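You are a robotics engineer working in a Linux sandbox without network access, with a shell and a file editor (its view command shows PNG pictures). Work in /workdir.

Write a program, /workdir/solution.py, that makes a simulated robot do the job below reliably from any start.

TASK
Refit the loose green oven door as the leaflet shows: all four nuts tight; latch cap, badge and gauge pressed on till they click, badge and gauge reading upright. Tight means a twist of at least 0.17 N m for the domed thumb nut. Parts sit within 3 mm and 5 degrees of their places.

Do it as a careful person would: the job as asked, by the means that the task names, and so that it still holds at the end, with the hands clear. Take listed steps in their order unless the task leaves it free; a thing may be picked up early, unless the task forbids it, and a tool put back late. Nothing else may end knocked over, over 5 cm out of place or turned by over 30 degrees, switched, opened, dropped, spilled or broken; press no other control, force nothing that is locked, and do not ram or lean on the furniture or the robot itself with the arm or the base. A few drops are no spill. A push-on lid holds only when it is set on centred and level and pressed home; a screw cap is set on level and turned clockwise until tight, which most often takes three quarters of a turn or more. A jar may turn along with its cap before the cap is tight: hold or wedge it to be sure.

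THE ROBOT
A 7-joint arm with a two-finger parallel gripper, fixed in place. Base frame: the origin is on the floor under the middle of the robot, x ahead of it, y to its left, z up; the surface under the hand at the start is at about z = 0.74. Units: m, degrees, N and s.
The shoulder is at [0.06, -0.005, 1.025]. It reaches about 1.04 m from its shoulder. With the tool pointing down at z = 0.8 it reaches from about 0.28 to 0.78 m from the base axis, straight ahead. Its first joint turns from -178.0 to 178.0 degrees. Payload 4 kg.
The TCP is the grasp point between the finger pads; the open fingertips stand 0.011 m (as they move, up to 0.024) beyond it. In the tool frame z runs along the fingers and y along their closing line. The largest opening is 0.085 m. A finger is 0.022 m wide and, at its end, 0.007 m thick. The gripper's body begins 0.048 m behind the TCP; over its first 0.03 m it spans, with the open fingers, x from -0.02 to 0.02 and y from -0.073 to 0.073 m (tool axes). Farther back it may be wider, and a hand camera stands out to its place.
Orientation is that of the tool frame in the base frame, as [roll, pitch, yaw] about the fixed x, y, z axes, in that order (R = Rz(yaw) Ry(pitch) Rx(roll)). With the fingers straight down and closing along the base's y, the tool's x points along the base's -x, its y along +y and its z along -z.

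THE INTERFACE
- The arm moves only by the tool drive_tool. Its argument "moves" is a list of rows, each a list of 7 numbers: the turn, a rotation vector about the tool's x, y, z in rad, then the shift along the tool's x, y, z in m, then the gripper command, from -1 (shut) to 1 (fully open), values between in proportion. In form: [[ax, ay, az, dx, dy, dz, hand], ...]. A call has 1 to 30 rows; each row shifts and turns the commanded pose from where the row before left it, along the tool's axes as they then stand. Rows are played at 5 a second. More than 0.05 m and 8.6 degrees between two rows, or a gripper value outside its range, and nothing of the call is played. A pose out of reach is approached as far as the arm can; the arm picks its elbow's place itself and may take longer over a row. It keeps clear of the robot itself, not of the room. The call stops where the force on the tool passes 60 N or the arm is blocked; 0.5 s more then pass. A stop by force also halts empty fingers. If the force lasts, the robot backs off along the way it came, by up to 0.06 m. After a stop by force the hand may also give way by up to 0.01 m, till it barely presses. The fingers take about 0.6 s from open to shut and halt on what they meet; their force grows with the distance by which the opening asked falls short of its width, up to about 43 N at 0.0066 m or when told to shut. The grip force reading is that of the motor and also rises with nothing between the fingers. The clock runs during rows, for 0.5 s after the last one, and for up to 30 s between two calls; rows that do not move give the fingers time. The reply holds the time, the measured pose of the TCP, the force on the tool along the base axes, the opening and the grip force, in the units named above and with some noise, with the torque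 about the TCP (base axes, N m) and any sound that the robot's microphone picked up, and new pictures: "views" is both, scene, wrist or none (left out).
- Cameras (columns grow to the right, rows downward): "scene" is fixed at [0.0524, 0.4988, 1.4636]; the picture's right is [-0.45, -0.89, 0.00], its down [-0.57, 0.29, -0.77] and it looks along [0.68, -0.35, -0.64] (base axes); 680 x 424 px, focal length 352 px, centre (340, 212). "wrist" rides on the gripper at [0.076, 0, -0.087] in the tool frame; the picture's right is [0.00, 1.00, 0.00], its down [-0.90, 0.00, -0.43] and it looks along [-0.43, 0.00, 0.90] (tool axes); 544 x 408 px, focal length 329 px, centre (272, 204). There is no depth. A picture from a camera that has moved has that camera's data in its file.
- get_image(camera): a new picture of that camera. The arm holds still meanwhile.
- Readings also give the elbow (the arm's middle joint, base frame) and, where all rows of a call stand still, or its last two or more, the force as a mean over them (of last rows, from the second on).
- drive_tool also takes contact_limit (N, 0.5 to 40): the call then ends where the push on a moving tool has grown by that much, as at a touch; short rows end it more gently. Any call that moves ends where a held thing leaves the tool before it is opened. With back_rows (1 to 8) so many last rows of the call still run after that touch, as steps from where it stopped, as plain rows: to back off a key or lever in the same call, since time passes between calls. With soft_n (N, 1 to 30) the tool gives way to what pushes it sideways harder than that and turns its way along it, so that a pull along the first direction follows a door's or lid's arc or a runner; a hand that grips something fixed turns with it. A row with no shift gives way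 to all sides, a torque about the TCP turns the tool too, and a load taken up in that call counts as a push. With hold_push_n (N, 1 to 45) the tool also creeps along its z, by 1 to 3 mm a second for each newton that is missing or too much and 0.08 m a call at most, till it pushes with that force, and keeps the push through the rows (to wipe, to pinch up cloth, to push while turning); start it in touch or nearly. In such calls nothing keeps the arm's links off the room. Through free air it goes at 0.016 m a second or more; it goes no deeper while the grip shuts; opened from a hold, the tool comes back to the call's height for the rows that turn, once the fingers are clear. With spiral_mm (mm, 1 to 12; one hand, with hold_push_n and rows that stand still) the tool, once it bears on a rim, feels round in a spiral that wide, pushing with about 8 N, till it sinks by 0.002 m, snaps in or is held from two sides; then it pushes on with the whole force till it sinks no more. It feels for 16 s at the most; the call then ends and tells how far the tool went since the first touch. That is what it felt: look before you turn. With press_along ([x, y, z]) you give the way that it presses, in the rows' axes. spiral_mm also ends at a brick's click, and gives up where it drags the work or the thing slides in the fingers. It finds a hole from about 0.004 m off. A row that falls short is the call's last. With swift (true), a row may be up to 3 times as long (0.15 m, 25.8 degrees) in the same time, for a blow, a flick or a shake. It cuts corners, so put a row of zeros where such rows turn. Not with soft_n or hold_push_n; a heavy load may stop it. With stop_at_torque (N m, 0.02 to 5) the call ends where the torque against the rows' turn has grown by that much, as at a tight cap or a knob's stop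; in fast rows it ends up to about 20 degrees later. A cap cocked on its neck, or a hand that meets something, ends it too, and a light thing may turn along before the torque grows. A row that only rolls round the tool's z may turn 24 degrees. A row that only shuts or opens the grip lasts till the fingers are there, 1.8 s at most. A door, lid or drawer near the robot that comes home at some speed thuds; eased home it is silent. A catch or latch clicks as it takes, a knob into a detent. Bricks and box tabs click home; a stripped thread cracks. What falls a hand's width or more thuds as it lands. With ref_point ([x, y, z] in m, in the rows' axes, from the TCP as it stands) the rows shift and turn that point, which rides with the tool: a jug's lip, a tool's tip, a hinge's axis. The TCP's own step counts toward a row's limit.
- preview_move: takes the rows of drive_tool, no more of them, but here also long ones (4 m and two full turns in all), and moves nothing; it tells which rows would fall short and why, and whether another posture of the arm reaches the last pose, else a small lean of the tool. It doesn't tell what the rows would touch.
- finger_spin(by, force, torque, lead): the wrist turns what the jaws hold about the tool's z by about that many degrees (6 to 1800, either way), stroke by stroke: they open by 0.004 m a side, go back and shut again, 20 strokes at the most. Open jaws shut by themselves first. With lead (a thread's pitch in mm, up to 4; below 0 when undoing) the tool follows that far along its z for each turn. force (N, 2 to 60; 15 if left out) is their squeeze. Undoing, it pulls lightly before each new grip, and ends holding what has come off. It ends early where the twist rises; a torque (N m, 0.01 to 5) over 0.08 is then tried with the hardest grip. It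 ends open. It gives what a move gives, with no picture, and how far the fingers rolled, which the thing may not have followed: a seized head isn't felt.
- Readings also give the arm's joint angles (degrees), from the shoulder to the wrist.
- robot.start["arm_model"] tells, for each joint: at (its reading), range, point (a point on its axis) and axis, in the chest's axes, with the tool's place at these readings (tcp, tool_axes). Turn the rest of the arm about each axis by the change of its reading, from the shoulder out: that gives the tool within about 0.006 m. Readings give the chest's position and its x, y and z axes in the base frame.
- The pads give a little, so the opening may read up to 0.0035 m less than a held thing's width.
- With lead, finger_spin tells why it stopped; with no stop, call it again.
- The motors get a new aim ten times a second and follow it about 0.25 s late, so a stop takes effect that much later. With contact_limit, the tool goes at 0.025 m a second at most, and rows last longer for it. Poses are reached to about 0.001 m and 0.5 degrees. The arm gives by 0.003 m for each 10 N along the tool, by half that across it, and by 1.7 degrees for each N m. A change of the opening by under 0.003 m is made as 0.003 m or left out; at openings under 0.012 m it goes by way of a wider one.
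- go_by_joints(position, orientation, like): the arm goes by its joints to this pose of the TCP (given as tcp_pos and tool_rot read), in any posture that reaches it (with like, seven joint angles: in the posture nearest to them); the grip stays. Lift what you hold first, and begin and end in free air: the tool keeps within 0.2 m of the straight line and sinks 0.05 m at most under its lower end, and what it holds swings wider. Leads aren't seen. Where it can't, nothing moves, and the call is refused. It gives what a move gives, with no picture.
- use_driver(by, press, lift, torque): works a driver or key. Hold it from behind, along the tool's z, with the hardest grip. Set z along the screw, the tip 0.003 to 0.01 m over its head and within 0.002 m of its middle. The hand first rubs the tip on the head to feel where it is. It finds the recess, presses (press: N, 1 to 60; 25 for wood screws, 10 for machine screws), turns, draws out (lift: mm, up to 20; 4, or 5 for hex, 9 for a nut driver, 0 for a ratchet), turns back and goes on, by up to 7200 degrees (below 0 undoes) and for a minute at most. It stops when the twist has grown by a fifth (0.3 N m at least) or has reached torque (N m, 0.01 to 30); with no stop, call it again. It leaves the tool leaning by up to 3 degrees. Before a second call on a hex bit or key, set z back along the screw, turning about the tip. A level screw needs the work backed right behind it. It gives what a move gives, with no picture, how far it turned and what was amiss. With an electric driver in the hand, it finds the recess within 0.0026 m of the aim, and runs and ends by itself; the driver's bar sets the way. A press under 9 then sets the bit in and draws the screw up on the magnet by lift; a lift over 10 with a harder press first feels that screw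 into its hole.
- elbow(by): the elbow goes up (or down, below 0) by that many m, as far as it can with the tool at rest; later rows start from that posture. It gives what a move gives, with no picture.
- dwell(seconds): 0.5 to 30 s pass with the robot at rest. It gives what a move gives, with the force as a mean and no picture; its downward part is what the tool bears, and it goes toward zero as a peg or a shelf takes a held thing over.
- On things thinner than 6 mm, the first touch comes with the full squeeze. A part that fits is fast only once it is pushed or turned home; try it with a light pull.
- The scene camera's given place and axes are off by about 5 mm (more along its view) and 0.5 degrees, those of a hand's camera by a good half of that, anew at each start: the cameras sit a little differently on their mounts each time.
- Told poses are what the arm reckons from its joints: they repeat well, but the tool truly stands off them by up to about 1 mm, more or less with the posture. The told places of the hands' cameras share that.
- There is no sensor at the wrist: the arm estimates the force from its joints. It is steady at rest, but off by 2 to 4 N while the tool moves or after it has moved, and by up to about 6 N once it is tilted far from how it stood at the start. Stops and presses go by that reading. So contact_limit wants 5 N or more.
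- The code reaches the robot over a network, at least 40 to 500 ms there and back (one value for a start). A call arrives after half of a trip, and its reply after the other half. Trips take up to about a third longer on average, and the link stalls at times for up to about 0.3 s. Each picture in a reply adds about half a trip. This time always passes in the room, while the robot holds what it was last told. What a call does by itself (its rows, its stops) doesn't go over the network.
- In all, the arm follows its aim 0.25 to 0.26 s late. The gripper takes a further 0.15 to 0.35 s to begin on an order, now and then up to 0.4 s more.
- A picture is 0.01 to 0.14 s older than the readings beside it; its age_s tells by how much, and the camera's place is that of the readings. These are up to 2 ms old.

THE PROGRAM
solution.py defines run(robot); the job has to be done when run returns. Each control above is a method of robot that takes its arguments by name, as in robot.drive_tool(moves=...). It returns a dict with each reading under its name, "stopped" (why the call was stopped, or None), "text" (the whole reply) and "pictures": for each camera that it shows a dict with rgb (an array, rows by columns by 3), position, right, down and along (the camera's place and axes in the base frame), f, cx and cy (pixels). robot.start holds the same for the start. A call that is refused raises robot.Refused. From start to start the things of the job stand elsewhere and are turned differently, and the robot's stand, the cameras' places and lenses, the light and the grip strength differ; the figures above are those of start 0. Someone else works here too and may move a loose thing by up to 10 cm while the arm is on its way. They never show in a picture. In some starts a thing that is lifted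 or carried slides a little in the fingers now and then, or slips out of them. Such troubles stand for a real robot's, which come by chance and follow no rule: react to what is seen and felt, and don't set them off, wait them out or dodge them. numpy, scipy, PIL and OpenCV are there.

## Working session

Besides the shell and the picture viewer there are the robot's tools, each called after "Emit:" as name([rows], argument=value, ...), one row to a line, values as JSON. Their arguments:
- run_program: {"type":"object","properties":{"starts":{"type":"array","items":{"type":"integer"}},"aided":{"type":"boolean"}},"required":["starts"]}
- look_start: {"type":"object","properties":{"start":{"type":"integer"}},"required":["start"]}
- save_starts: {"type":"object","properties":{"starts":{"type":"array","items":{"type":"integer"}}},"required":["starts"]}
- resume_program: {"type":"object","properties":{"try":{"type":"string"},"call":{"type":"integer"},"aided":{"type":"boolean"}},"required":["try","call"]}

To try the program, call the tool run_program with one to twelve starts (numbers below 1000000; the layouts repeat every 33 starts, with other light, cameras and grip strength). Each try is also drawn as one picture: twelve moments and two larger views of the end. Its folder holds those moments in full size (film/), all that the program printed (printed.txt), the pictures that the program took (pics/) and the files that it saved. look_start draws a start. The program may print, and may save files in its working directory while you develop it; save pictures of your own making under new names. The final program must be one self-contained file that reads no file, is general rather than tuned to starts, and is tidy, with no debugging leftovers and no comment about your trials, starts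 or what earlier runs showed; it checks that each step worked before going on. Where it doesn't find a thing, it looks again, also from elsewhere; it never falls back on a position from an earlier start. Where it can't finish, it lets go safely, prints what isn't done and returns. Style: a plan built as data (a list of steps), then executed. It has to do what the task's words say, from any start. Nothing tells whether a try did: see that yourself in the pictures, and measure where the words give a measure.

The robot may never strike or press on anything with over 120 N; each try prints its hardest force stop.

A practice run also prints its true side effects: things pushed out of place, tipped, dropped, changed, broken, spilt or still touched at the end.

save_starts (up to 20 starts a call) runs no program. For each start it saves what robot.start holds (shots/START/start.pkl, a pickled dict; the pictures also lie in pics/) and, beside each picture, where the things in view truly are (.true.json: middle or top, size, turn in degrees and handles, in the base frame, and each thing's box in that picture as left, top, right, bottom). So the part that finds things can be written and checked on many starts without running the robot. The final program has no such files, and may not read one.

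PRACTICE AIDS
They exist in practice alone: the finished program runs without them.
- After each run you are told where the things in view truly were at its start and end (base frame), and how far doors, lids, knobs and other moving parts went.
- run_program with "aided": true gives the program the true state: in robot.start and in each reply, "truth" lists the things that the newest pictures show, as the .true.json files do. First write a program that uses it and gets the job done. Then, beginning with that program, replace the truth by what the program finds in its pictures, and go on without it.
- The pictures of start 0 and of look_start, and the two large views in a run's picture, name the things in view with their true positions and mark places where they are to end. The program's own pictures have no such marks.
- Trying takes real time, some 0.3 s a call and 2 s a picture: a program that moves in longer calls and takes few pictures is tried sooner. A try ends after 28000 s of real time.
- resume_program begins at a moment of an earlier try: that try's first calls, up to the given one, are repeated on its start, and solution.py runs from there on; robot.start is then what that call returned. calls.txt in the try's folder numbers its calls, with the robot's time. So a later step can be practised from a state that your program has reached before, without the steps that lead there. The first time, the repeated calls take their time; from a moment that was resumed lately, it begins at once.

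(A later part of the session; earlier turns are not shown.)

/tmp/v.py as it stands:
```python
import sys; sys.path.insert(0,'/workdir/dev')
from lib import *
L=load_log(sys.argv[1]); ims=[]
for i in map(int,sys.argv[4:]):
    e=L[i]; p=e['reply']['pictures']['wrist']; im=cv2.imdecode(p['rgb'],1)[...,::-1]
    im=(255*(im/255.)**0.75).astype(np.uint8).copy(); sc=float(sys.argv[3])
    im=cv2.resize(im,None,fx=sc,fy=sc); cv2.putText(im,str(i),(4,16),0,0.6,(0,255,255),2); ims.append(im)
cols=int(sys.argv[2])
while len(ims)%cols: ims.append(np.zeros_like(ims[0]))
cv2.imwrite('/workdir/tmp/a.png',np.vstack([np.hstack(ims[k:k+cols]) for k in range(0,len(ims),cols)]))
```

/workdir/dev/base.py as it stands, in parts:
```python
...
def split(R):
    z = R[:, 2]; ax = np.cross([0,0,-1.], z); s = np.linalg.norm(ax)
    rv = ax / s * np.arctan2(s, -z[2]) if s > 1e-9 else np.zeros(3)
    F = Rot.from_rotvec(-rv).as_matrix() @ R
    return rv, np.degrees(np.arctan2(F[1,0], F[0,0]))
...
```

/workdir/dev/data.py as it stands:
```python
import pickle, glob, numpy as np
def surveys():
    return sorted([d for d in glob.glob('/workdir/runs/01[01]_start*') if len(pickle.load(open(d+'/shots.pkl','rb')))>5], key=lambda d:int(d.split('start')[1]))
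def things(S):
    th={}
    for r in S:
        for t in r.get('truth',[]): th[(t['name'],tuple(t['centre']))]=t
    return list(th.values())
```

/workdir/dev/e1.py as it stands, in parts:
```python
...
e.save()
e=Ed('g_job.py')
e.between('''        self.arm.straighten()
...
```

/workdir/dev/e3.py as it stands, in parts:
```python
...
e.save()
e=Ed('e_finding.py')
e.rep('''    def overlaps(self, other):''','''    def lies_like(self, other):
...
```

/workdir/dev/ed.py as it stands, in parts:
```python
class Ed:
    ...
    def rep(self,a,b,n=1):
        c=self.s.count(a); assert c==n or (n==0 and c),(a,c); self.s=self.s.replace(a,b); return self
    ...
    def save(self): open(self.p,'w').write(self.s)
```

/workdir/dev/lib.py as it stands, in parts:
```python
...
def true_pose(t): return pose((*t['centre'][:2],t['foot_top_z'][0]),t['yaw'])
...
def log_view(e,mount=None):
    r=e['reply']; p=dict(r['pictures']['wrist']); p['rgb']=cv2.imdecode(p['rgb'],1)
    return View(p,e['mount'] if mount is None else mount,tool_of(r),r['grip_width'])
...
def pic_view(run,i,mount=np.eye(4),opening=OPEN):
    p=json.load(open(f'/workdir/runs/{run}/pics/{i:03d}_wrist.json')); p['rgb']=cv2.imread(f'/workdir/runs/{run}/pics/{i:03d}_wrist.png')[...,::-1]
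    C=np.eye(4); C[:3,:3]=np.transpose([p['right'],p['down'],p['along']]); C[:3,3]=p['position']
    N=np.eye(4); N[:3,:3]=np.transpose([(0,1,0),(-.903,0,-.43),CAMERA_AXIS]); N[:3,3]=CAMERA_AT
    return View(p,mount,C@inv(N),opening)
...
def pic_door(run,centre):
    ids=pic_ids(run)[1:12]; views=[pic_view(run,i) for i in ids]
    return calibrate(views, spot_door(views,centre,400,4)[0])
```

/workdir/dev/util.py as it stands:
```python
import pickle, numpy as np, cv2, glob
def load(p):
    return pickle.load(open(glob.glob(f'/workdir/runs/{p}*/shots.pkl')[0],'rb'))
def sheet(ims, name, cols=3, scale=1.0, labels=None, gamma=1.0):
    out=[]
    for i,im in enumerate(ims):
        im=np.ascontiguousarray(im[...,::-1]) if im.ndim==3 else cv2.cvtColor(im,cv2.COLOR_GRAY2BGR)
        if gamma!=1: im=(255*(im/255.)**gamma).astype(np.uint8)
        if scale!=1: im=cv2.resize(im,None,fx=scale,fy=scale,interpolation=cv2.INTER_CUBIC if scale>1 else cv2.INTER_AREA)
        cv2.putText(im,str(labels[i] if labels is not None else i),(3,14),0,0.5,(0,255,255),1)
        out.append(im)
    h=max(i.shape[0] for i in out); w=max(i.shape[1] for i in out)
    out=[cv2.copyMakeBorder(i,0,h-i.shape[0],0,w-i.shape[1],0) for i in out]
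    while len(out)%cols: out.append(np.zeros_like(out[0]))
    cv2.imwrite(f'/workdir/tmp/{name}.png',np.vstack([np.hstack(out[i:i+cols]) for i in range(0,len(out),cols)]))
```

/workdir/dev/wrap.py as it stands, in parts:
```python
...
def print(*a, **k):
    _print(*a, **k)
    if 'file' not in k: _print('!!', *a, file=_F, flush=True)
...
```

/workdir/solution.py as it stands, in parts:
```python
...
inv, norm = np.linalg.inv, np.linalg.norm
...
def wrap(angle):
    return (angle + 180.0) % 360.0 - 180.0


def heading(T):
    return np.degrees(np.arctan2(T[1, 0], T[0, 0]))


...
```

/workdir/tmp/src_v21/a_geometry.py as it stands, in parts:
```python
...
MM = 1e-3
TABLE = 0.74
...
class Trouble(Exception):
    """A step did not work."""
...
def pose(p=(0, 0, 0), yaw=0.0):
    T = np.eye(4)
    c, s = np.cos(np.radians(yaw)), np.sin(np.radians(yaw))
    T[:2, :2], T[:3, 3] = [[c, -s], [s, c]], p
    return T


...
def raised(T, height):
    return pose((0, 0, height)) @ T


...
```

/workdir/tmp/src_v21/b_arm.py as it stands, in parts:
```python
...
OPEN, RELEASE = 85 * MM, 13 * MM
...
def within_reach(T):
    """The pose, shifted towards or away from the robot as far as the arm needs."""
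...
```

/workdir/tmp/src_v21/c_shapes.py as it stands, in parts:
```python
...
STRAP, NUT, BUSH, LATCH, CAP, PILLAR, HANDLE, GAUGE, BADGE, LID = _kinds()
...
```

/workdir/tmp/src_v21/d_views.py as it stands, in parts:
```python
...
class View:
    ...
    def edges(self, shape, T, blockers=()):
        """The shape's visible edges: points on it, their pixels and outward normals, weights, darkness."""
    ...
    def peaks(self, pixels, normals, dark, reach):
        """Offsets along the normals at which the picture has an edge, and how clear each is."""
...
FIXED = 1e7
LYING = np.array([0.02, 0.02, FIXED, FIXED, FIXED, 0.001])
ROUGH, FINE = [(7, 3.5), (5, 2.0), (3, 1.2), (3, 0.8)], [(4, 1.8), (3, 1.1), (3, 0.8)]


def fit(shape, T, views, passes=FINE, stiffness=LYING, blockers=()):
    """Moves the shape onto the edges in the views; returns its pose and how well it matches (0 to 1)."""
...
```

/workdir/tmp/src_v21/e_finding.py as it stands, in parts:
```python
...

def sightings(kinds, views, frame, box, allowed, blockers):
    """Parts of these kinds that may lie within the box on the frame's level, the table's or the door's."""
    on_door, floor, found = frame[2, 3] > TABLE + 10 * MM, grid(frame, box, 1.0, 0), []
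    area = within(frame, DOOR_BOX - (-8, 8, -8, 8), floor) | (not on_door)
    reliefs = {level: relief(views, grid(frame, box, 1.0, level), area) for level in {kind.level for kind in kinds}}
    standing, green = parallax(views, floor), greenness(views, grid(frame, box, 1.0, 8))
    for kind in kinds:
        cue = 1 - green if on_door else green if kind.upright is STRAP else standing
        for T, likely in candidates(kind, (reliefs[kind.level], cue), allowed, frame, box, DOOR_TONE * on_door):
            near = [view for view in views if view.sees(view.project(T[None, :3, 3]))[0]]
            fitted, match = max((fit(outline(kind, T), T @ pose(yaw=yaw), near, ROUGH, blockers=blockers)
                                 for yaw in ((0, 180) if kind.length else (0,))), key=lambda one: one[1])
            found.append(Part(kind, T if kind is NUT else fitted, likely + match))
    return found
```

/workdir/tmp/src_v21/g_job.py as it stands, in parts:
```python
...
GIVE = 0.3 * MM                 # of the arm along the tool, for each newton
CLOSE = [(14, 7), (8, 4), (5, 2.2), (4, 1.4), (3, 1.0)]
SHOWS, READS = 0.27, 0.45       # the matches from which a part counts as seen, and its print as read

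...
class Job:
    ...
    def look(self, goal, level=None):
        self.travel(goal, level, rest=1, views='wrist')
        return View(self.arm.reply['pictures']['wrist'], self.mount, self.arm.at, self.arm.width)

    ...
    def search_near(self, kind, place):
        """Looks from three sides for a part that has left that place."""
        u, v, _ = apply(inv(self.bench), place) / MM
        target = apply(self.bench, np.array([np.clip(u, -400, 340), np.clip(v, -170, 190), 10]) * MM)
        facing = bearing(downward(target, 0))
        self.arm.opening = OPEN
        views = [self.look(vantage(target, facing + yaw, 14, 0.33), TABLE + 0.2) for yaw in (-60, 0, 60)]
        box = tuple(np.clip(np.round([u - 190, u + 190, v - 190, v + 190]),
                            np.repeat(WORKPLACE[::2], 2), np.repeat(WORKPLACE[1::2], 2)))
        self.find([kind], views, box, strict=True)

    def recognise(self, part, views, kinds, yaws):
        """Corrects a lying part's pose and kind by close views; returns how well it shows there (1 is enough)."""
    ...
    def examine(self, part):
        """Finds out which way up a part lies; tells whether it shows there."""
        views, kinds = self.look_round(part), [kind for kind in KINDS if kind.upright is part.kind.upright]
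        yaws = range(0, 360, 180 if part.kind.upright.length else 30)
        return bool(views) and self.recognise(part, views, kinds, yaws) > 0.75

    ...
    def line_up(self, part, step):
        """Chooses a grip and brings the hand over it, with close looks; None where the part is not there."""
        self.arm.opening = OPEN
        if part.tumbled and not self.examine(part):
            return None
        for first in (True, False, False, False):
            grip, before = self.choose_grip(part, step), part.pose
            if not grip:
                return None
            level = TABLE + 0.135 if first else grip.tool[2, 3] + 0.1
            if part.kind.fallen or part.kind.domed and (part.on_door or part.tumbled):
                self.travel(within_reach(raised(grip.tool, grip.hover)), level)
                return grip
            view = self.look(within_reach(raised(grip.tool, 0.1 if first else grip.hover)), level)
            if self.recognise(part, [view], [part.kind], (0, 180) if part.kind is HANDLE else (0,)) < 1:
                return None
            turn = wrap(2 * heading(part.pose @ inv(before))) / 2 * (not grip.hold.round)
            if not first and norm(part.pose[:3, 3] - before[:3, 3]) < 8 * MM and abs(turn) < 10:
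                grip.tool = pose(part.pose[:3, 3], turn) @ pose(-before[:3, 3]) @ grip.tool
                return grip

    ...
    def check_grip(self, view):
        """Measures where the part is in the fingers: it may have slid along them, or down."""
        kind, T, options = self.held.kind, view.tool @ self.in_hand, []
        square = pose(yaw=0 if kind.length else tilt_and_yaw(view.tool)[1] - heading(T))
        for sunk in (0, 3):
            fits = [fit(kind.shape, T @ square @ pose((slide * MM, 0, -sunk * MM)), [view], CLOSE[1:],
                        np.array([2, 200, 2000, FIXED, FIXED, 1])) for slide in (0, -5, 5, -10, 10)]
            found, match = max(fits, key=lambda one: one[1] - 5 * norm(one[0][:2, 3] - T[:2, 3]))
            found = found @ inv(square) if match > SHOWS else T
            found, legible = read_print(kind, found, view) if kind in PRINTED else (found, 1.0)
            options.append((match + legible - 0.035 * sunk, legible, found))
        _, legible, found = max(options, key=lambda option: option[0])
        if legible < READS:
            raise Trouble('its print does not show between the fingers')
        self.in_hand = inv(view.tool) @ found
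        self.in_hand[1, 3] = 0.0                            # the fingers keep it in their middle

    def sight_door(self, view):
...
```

View /workdir/tmp/a.png

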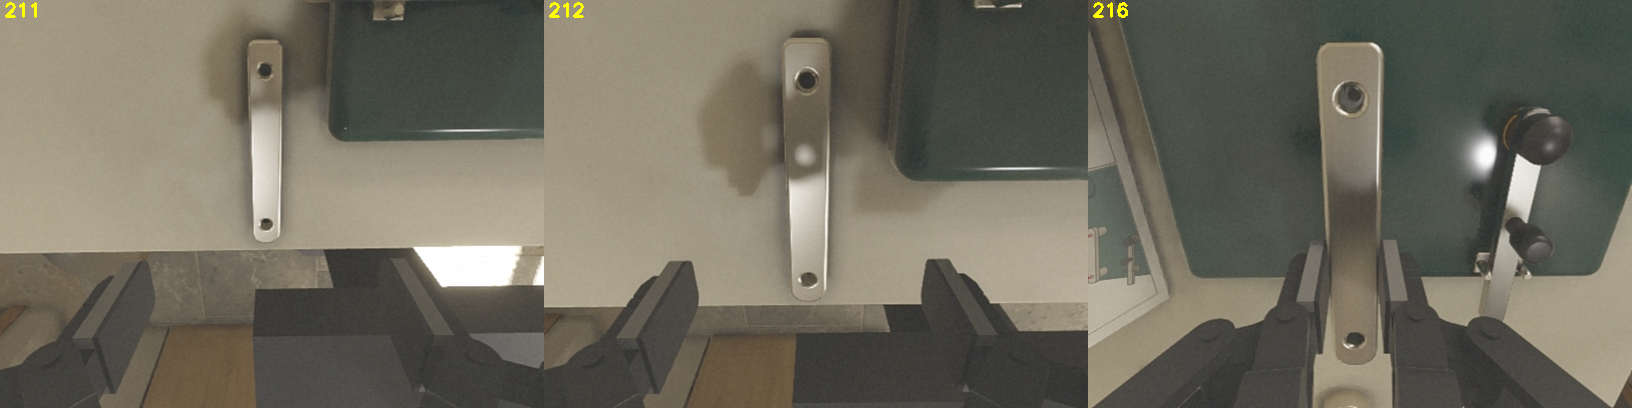

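```bash
cd /workdir/dev; nproc; ls -d ../runs/*/log.pkl | wc -l; cat > /tmp/collect.py <<'E'
import sys; sys.path.insert(0,'/workdir/dev')
from lib import *
from multiprocessing import Pool
def one(f):
    try: L=pickle.load(open(f,'rb'))
    except Exception as e: return []
    out=[]
    for i,e in enumerate(L):
        r=e['reply']
        if e.get('step') not in (9,10) or 'wrist' not in (r.get('pictures') or {}) or not r.get('truth') or e.get('mount') is None: continue
        ts=[t for t in r['truth'] if t['name']=='handle bar']
        who={w for w,*_ in e.get('fits',[])}
        if not ts or not who: continue
        if e['step']==10 and 'inspect' not in who: continue
        if abs(ts[0]['foot_top_z'][1]-ts[0]['foot_top_z'][0]-0.011)>0.003: continue
        out.append((f.split('/')[-2],i,sorted(who),ts[0],dict(reply=r,mount=e['mount'],in_hand=e['in_hand'],step=e['step'])))
    return out
if __name__=='__main__':
    with Pool(6) as p: D=sum(p.map(one,sorted(glob.glob('/workdir/runs/*/log.pkl'))),[])
    pickle.dump(D,open('/workdir/tmp/handles.pkl','wb'))
    import collections; print(len(D),collections.Counter((d[4]['step'],*d[2]) for d in D), len({d[0] for d in D}))
E
python /tmp/collect.py
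```

```text
2
118
335 Counter({(9, 'recognise'): 192, (9, 'inspect'): 62, (9, 'check_grip', 'sight_door'): 38, (9, 'check_grip'): 24, (10, 'inspect'): 19}) 73
```

```bash
cd /workdir/dev; cat > /tmp/r.py <<'E'
import sys; sys.path.insert(0,'/workdir/dev')
from lib import *
import collections
D=pickle.load(open('/workdir/tmp/handles.pkl','rb'))
def ends(T,v,x0,sigma):
    points,pixels,normals,w,dark=v.edges(HANDLE.shape[:1],T)
    end=abs(points[:,0])>x0*MM
    if not end.any(): return 0
    offsets,clear=v.peaks(pixels[end],normals[end],dark[end],3)
    return (clear*np.exp(-offsets**2/(2*sigma**2))).max(1).mean()
R=collections.defaultdict(list)
for run,i,who,t,e in D:
    v=log_view(e); T0=true_pose(t)@pose((1.2*MM,0,0))
    key=(e['step'],who[0])
    st=np.array([2,200,2000,FIXED,FIXED,1]) if who[0]=='check_grip' else LYING
    fs=[fit(HANDLE.shape,T0@(pose((-2.4*MM,0,0),180) if k else np.eye(4)),[v],CLOSE[1:],st) for k in (0,1)]
    if fs[0][1]<0.25: continue
    R[key].append((run,i,fs[0][1]-fs[1][1],*[ends(fs[0][0],v,x0,s)-ends(fs[1][0],v,x0,s) for x0,s in ((56,1.0),(58,0.7),(60,1.0))]))
for k,r in R.items():
    a=np.array([x[2:] for x in r]); print(k,len(a),'wrong',(a<0).sum(0),'min',a.min(0).round(3),'p5',np.percentile(a,5,axis=0).round(3),'med',np.median(a,0).round(3))
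    print('   ',[(x[0],x[1],round(x[2],3),round(x[3],3)) for x in sorted(r,key=lambda x:x[3])[:4]])
E
python /tmp/r.py
```

```text
(9, 'recognise') 192 wrong [4 2 3 2] min [-0.009 -0.043 -0.057 -0.079] p5 [0.008 0.071 0.052 0.081] med [0.032 0.215 0.23  0.246]
    [('029_start391', 261, np.float64(-0.009), np.float64(-0.043)), ('029_start391', 222, np.float64(-0.001), np.float64(-0.019)), ('029_start391', 221, np.float64(-0.007), np.float64(0.026)), ('016_start205', 269, np.float64(0.009), np.float64(0.028))]
(9, 'check_grip') 62 wrong [6 0 0 0] min [-0.013  0.034  0.025  0.041] p5 [-0.002  0.061  0.052  0.082] med [0.022 0.223 0.21  0.255]
    [('029_start389', 199, np.float64(0.017), np.float64(0.034)), ('025_start301', 151, np.float64(0.024), np.float64(0.039)), ('012_start4', 141, np.float64(-0.002), np.float64(0.041)), ('025_start329', 192, np.float64(0.014), np.float64(0.06))]
(9, 'inspect') 62 wrong [0 1 1 1] min [ 0.003 -0.013 -0.007 -0.042] p5 [0.015 0.037 0.049 0.036] med [0.029 0.155 0.186 0.17 ]
    [('015_start178', 172, np.float64(0.021), np.float64(-0.013)), ('029_start379', 229, np.float64(0.012), np.float64(0.03)), ('015_start174', 177, np.float64(0.047), np.float64(0.037)), ('015_start188', 209, np.float64(0.029), np.float64(0.037))]
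(10, 'inspect') 19 wrong [5 5 3 3] min [-0.045 -0.3   -0.312 -0.333] p5 [-0.009 -0.105 -0.072 -0.065] med [0.011 0.062 0.07  0.094]
    [('013_start124', 161, np.float64(0.011), np.float64(-0.3)), ('013_start111', 182, np.float64(-0.001), np.float64(-0.084)), ('012_start4', 159, np.float64(-0.005), np.float64(-0.019)), ('013_start109', 212, np.float64(-0.004), np.float64(-0.003))]
```

```bash
cd /workdir/dev; python - <<'E'
from ed import Ed
Ed('e_finding.py').rep('''def sightings(kinds,''','''def end_for_end(T, views, stiffness=LYING):
    """The handle's pose the other way round, and how much better its square and its round end match so."""
    fits = [fit(HANDLE.shape, T @ turn, views, CLOSE[1:], stiffness)[0]
            for turn in (np.eye(4), pose((-2.4 * MM, 0, 0), 180))]
    matches = np.zeros(2)
    for view, way in itertools.product(views, (0, 1)):
        points, pixels, normals, _, dark = view.edges(HANDLE.shape[:1], fits[way])
        end = abs(points[:, 0]) > 57 * MM
        if end.any():
            offsets, clear = view.peaks(pixels[end], normals[end], dark[end], 3)
            matches[way] += (clear * np.exp(-offsets ** 2 / 1.5)).max(1).mean()
    return fits[1], matches[1] - matches[0]


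def sightings(kinds,''').save()
Ed('d_views.py').rep('''LYING = np.array([0.02, 0.02, FIXED, FIXED, FIXED, 0.001])
''','''LYING, HELD = np.array([0.02, 0.02, FIXED, FIXED, FIXED, 0.001]), np.array([2, 200, 2000, FIXED, FIXED, 1])
''').rep('''[(4, 1.8), (3, 1.1), (3, 0.8)]
''','''[(4, 1.8), (3, 1.1), (3, 0.8)]
CLOSE = [(14, 7), (8, 4), (5, 2.2), (4, 1.4), (3, 1.0)]
''').save()
Ed('g_job.py').rep('''CLOSE = [(14, 7), (8, 4), (5, 2.2), (4, 1.4), (3, 1.0)]
''','').rep('''        self.arm.opening = OPEN
        if part.tumbled and not self.examine(part):''','''        self.arm.opening, views = OPEN, []
        if part.tumbled and not self.examine(part):''').rep('''            view = self.look(within_reach(raised(grip.tool, 0.1 if first else grip.hover)), level)
            if self.recognise(part, [view], [part.kind], (0, 180) if part.kind is HANDLE else (0,)) < 1:
                return None
''','''            views.append(self.look(within_reach(raised(grip.tool, 0.1 if first else grip.hover)), level))
            if self.recognise(part, views[-1:], [part.kind], (0,)) < 1:
                return None
            if part.kind is HANDLE:
                other, better = end_for_end(part.pose, views)
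                part.pose = other if better > 0 else part.pose
''').rep('''[view], CLOSE[1:],
                        np.array([2, 200, 2000, FIXED, FIXED, 1])) for slide in (0, -5, 5, -10, 10)]''','''[view], CLOSE[1:], HELD)
                    for slide in (0, -5, 5, -10, 10)]''').rep('''            raise Trouble('its print does not show between the fingers')
''','''            raise Trouble('its print does not show between the fingers')
        if kind is HANDLE and end_for_end(found, [view], HELD)[1] > 0.04:
            raise Trouble('it is the wrong way round')
''').save()
E
cat > /tmp/r.py <<'E'
import sys; sys.path.insert(0,'/workdir/dev')
from lib import *
import collections
D=pickle.load(open('/workdir/tmp/handles.pkl','rb'))
G=collections.defaultdict(list); H=[]
for run,i,who,t,e in D:
    if who[0]=='recognise': G[(run,tuple(np.round(t['centre'][:2],2)),round(t['yaw']/5))].append((i,t,e))
    if who[0]=='check_grip':
        v=log_view(e); T0=true_pose(t)@pose((1.2*MM,0,0))
        T=fit(HANDLE.shape,T0,[v],CLOSE[1:],HELD)[0]; W=fit(HANDLE.shape,T0@pose((-2.4*MM,0,0),180),[v],CLOSE[1:],HELD)[0]
        H.append((end_for_end(T,[v],HELD)[1],end_for_end(W,[v],HELD)[1]))
H=np.array(H); print('held right: max',H[:,0].max().round(3),'| held wrong: caught',(H[:,1]>0.04).sum(),'of',len(H))
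res=[]
for k,g in G.items():
    if len(g)<2: continue
    views=[log_view(e) for _,_,e in g[-2:]]; T0=true_pose(g[-1][1])@pose((1.2*MM,0,0))
    T=fit(HANDLE.shape,T0,views[-1:],CLOSE)[0]; W=fit(HANDLE.shape,T0@pose((-2.4*MM,0,0),180),views[-1:],CLOSE)[0]
    res.append((round(end_for_end(T,views)[1],3),round(end_for_end(W,views)[1],3),k[0],g[-1][0]))
print(len(res),'lying pairs; wrong',sum(r[0]>0 for r in res),sum(r[1]<0 for r in res)); print(sorted(res,reverse=True)[:5])
run='038_start1016'
door,mount,m=pic_door(run,(.475,-.03,.74)); T0=pose((.3275,.2,TABLE),179.5)
views=[pic_view(run,i,mount) for i in (211,212)]
print('1016 lying',end_for_end(T0,views[:1])[1],end_for_end(T0,views)[1])
v=pic_view(run,216,mount,0.019); T=door@pose((-.1208,.025,.089)); T=fit(HANDLE.shape,T,[v],CLOSE,HELD)[0]; print('1016 held',end_for_end(T,[v],HELD)[1])
E
python /tmp/r.py; python /tmp/v.py 029_start391 3 1 221 222 261
```

```text
held right: max -0.044 | held wrong: caught 60 of 62
90 lying pairs; wrong 0 0
[(np.float64(-0.062), np.float64(0.062), '016_start204', 226), (np.float64(-0.121), np.float64(0.122), '029_start386', 177), (np.float64(-0.122), np.float64(0.121), '012_start4', 137), (np.float64(-0.134), np.float64(0.134), '016_start205', 270), (np.float64(-0.178), np.float64(0.177), '014_start158', 131)]
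1016 lying -0.14665776583867923 -0.22049005123244703
1016 held 0.14711738515525685
```

View /workdir/tmp/a.png

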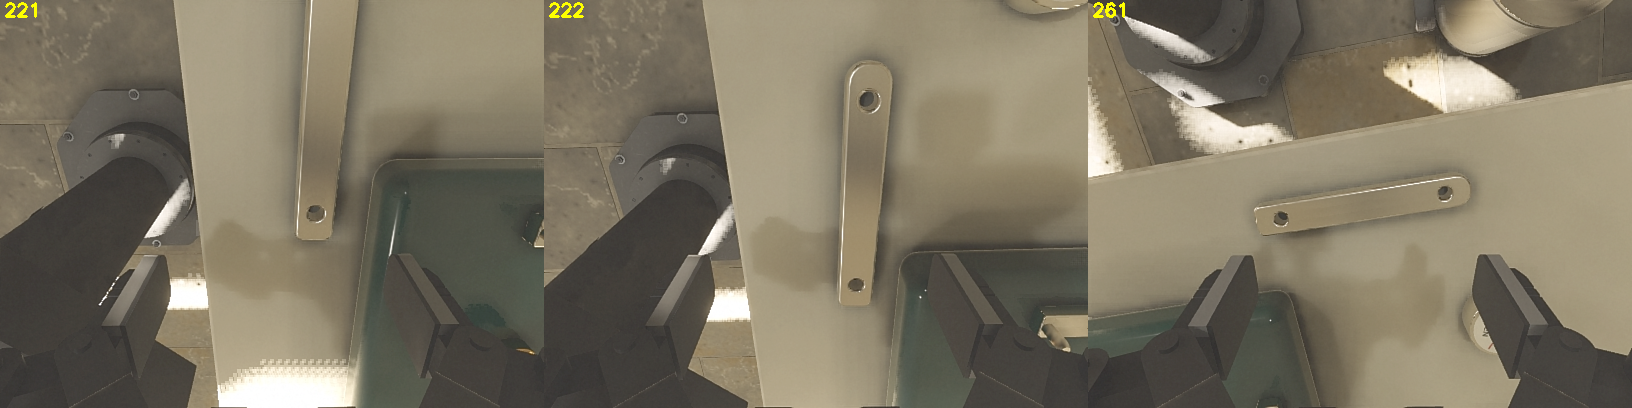

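```bash
cd /workdir/dev; python - <<'E'
from ed import Ed
Ed('g_job.py').rep('''turn = wrap(2 * heading(part.pose @ inv(before))) / 2 * (not grip.hold.round)''','''turn = heading(part.pose @ inv(before)) * (not grip.hold.round)''').save()
E
./build.sh dev "[]"; cd ../tmp; for l in 5 26 13; do (timeout 500 python ../dev/mock.py $l 2>&1 | tail -3) ; done; cd ../dev; ./build.sh final; awk 'length>120' ../solution.py | wc -l; diff ../tmp/solution_038.py ../solution.py; cp -r src ../tmp/src_v22
```

```text
1876 ../solution.py
The door is refitted.
The door is refitted.
The door is refitted.
1807 ../solution.py
0
608c608
< LYING = np.array([0.02, 0.02, FIXED, FIXED, FIXED, 0.001])
---
> LYING, HELD = np.array([0.02, 0.02, FIXED, FIXED, FIXED, 0.001]), np.array([2, 200, 2000, FIXED, FIXED, 1])
609a610
> CLOSE = [(14, 7), (8, 4), (5, 2.2), (4, 1.4), (3, 1.0)]
864a866,879
> def end_for_end(T, views, stiffness=LYING):
>     """The handle's pose the other way round, and how much better its square and its round end match so."""
>     fits = [fit(HANDLE.shape, T @ turn, views, CLOSE[1:], stiffness)[0]
>             for turn in (np.eye(4), pose((-2.4 * MM, 0, 0), 180))]
>     matches = np.zeros(2)
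>     for view, way in itertools.product(views, (0, 1)):
>         points, pixels, normals, _, dark = view.edges(HANDLE.shape[:1], fits[way])
>         end = abs(points[:, 0]) > 57 * MM
>         if end.any():
>             offsets, clear = view.peaks(pixels[end], normals[end], dark[end], 3)
>             matches[way] += (clear * np.exp(-offsets ** 2 / 1.5)).max(1).mean()
>     return fits[1], matches[1] - matches[0]
> 
> 
1104d1118
< CLOSE = [(14, 7), (8, 4), (5, 2.2), (4, 1.4), (3, 1.0)]
1417c1431
<         self.arm.opening = OPEN
---
>         self.arm.opening, views = OPEN, []
1428,1429c1442,1443
<             view = self.look(within_reach(raised(grip.tool, 0.1 if first else grip.hover)), level)
<             if self.recognise(part, [view], [part.kind], (0, 180) if part.kind is HANDLE else (0,)) < 1:
---
>             views.append(self.look(within_reach(raised(grip.tool, 0.1 if first else grip.hover)), level))
>             if self.recognise(part, views[-1:], [part.kind], (0,)) < 1:
1431c1445,1448
<             turn = wrap(2 * heading(part.pose @ inv(before))) / 2 * (not grip.hold.round)
---
>             if part.kind is HANDLE:
>                 other, better = end_for_end(part.pose, views)
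>                 part.pose = other if better > 0 else part.pose
>             turn = heading(part.pose @ inv(before)) * (not grip.hold.round)
1558,1559c1575,1576
<             fits = [fit(kind.shape, T @ square @ pose((slide * MM, 0, -sunk * MM)), [view], CLOSE[1:],
<                         np.array([2, 200, 2000, FIXED, FIXED, 1])) for slide in (0, -5, 5, -10, 10)]
---
>             fits = [fit(kind.shape, T @ square @ pose((slide * MM, 0, -sunk * MM)), [view], CLOSE[1:], HELD)
>                     for slide in (0, -5, 5, -10, 10)]
1566a1584,1585
>         if kind is HANDLE and end_for_end(found, [view], HELD)[1] > 0.04:
>             raise Trouble('it is the wrong way round')
```

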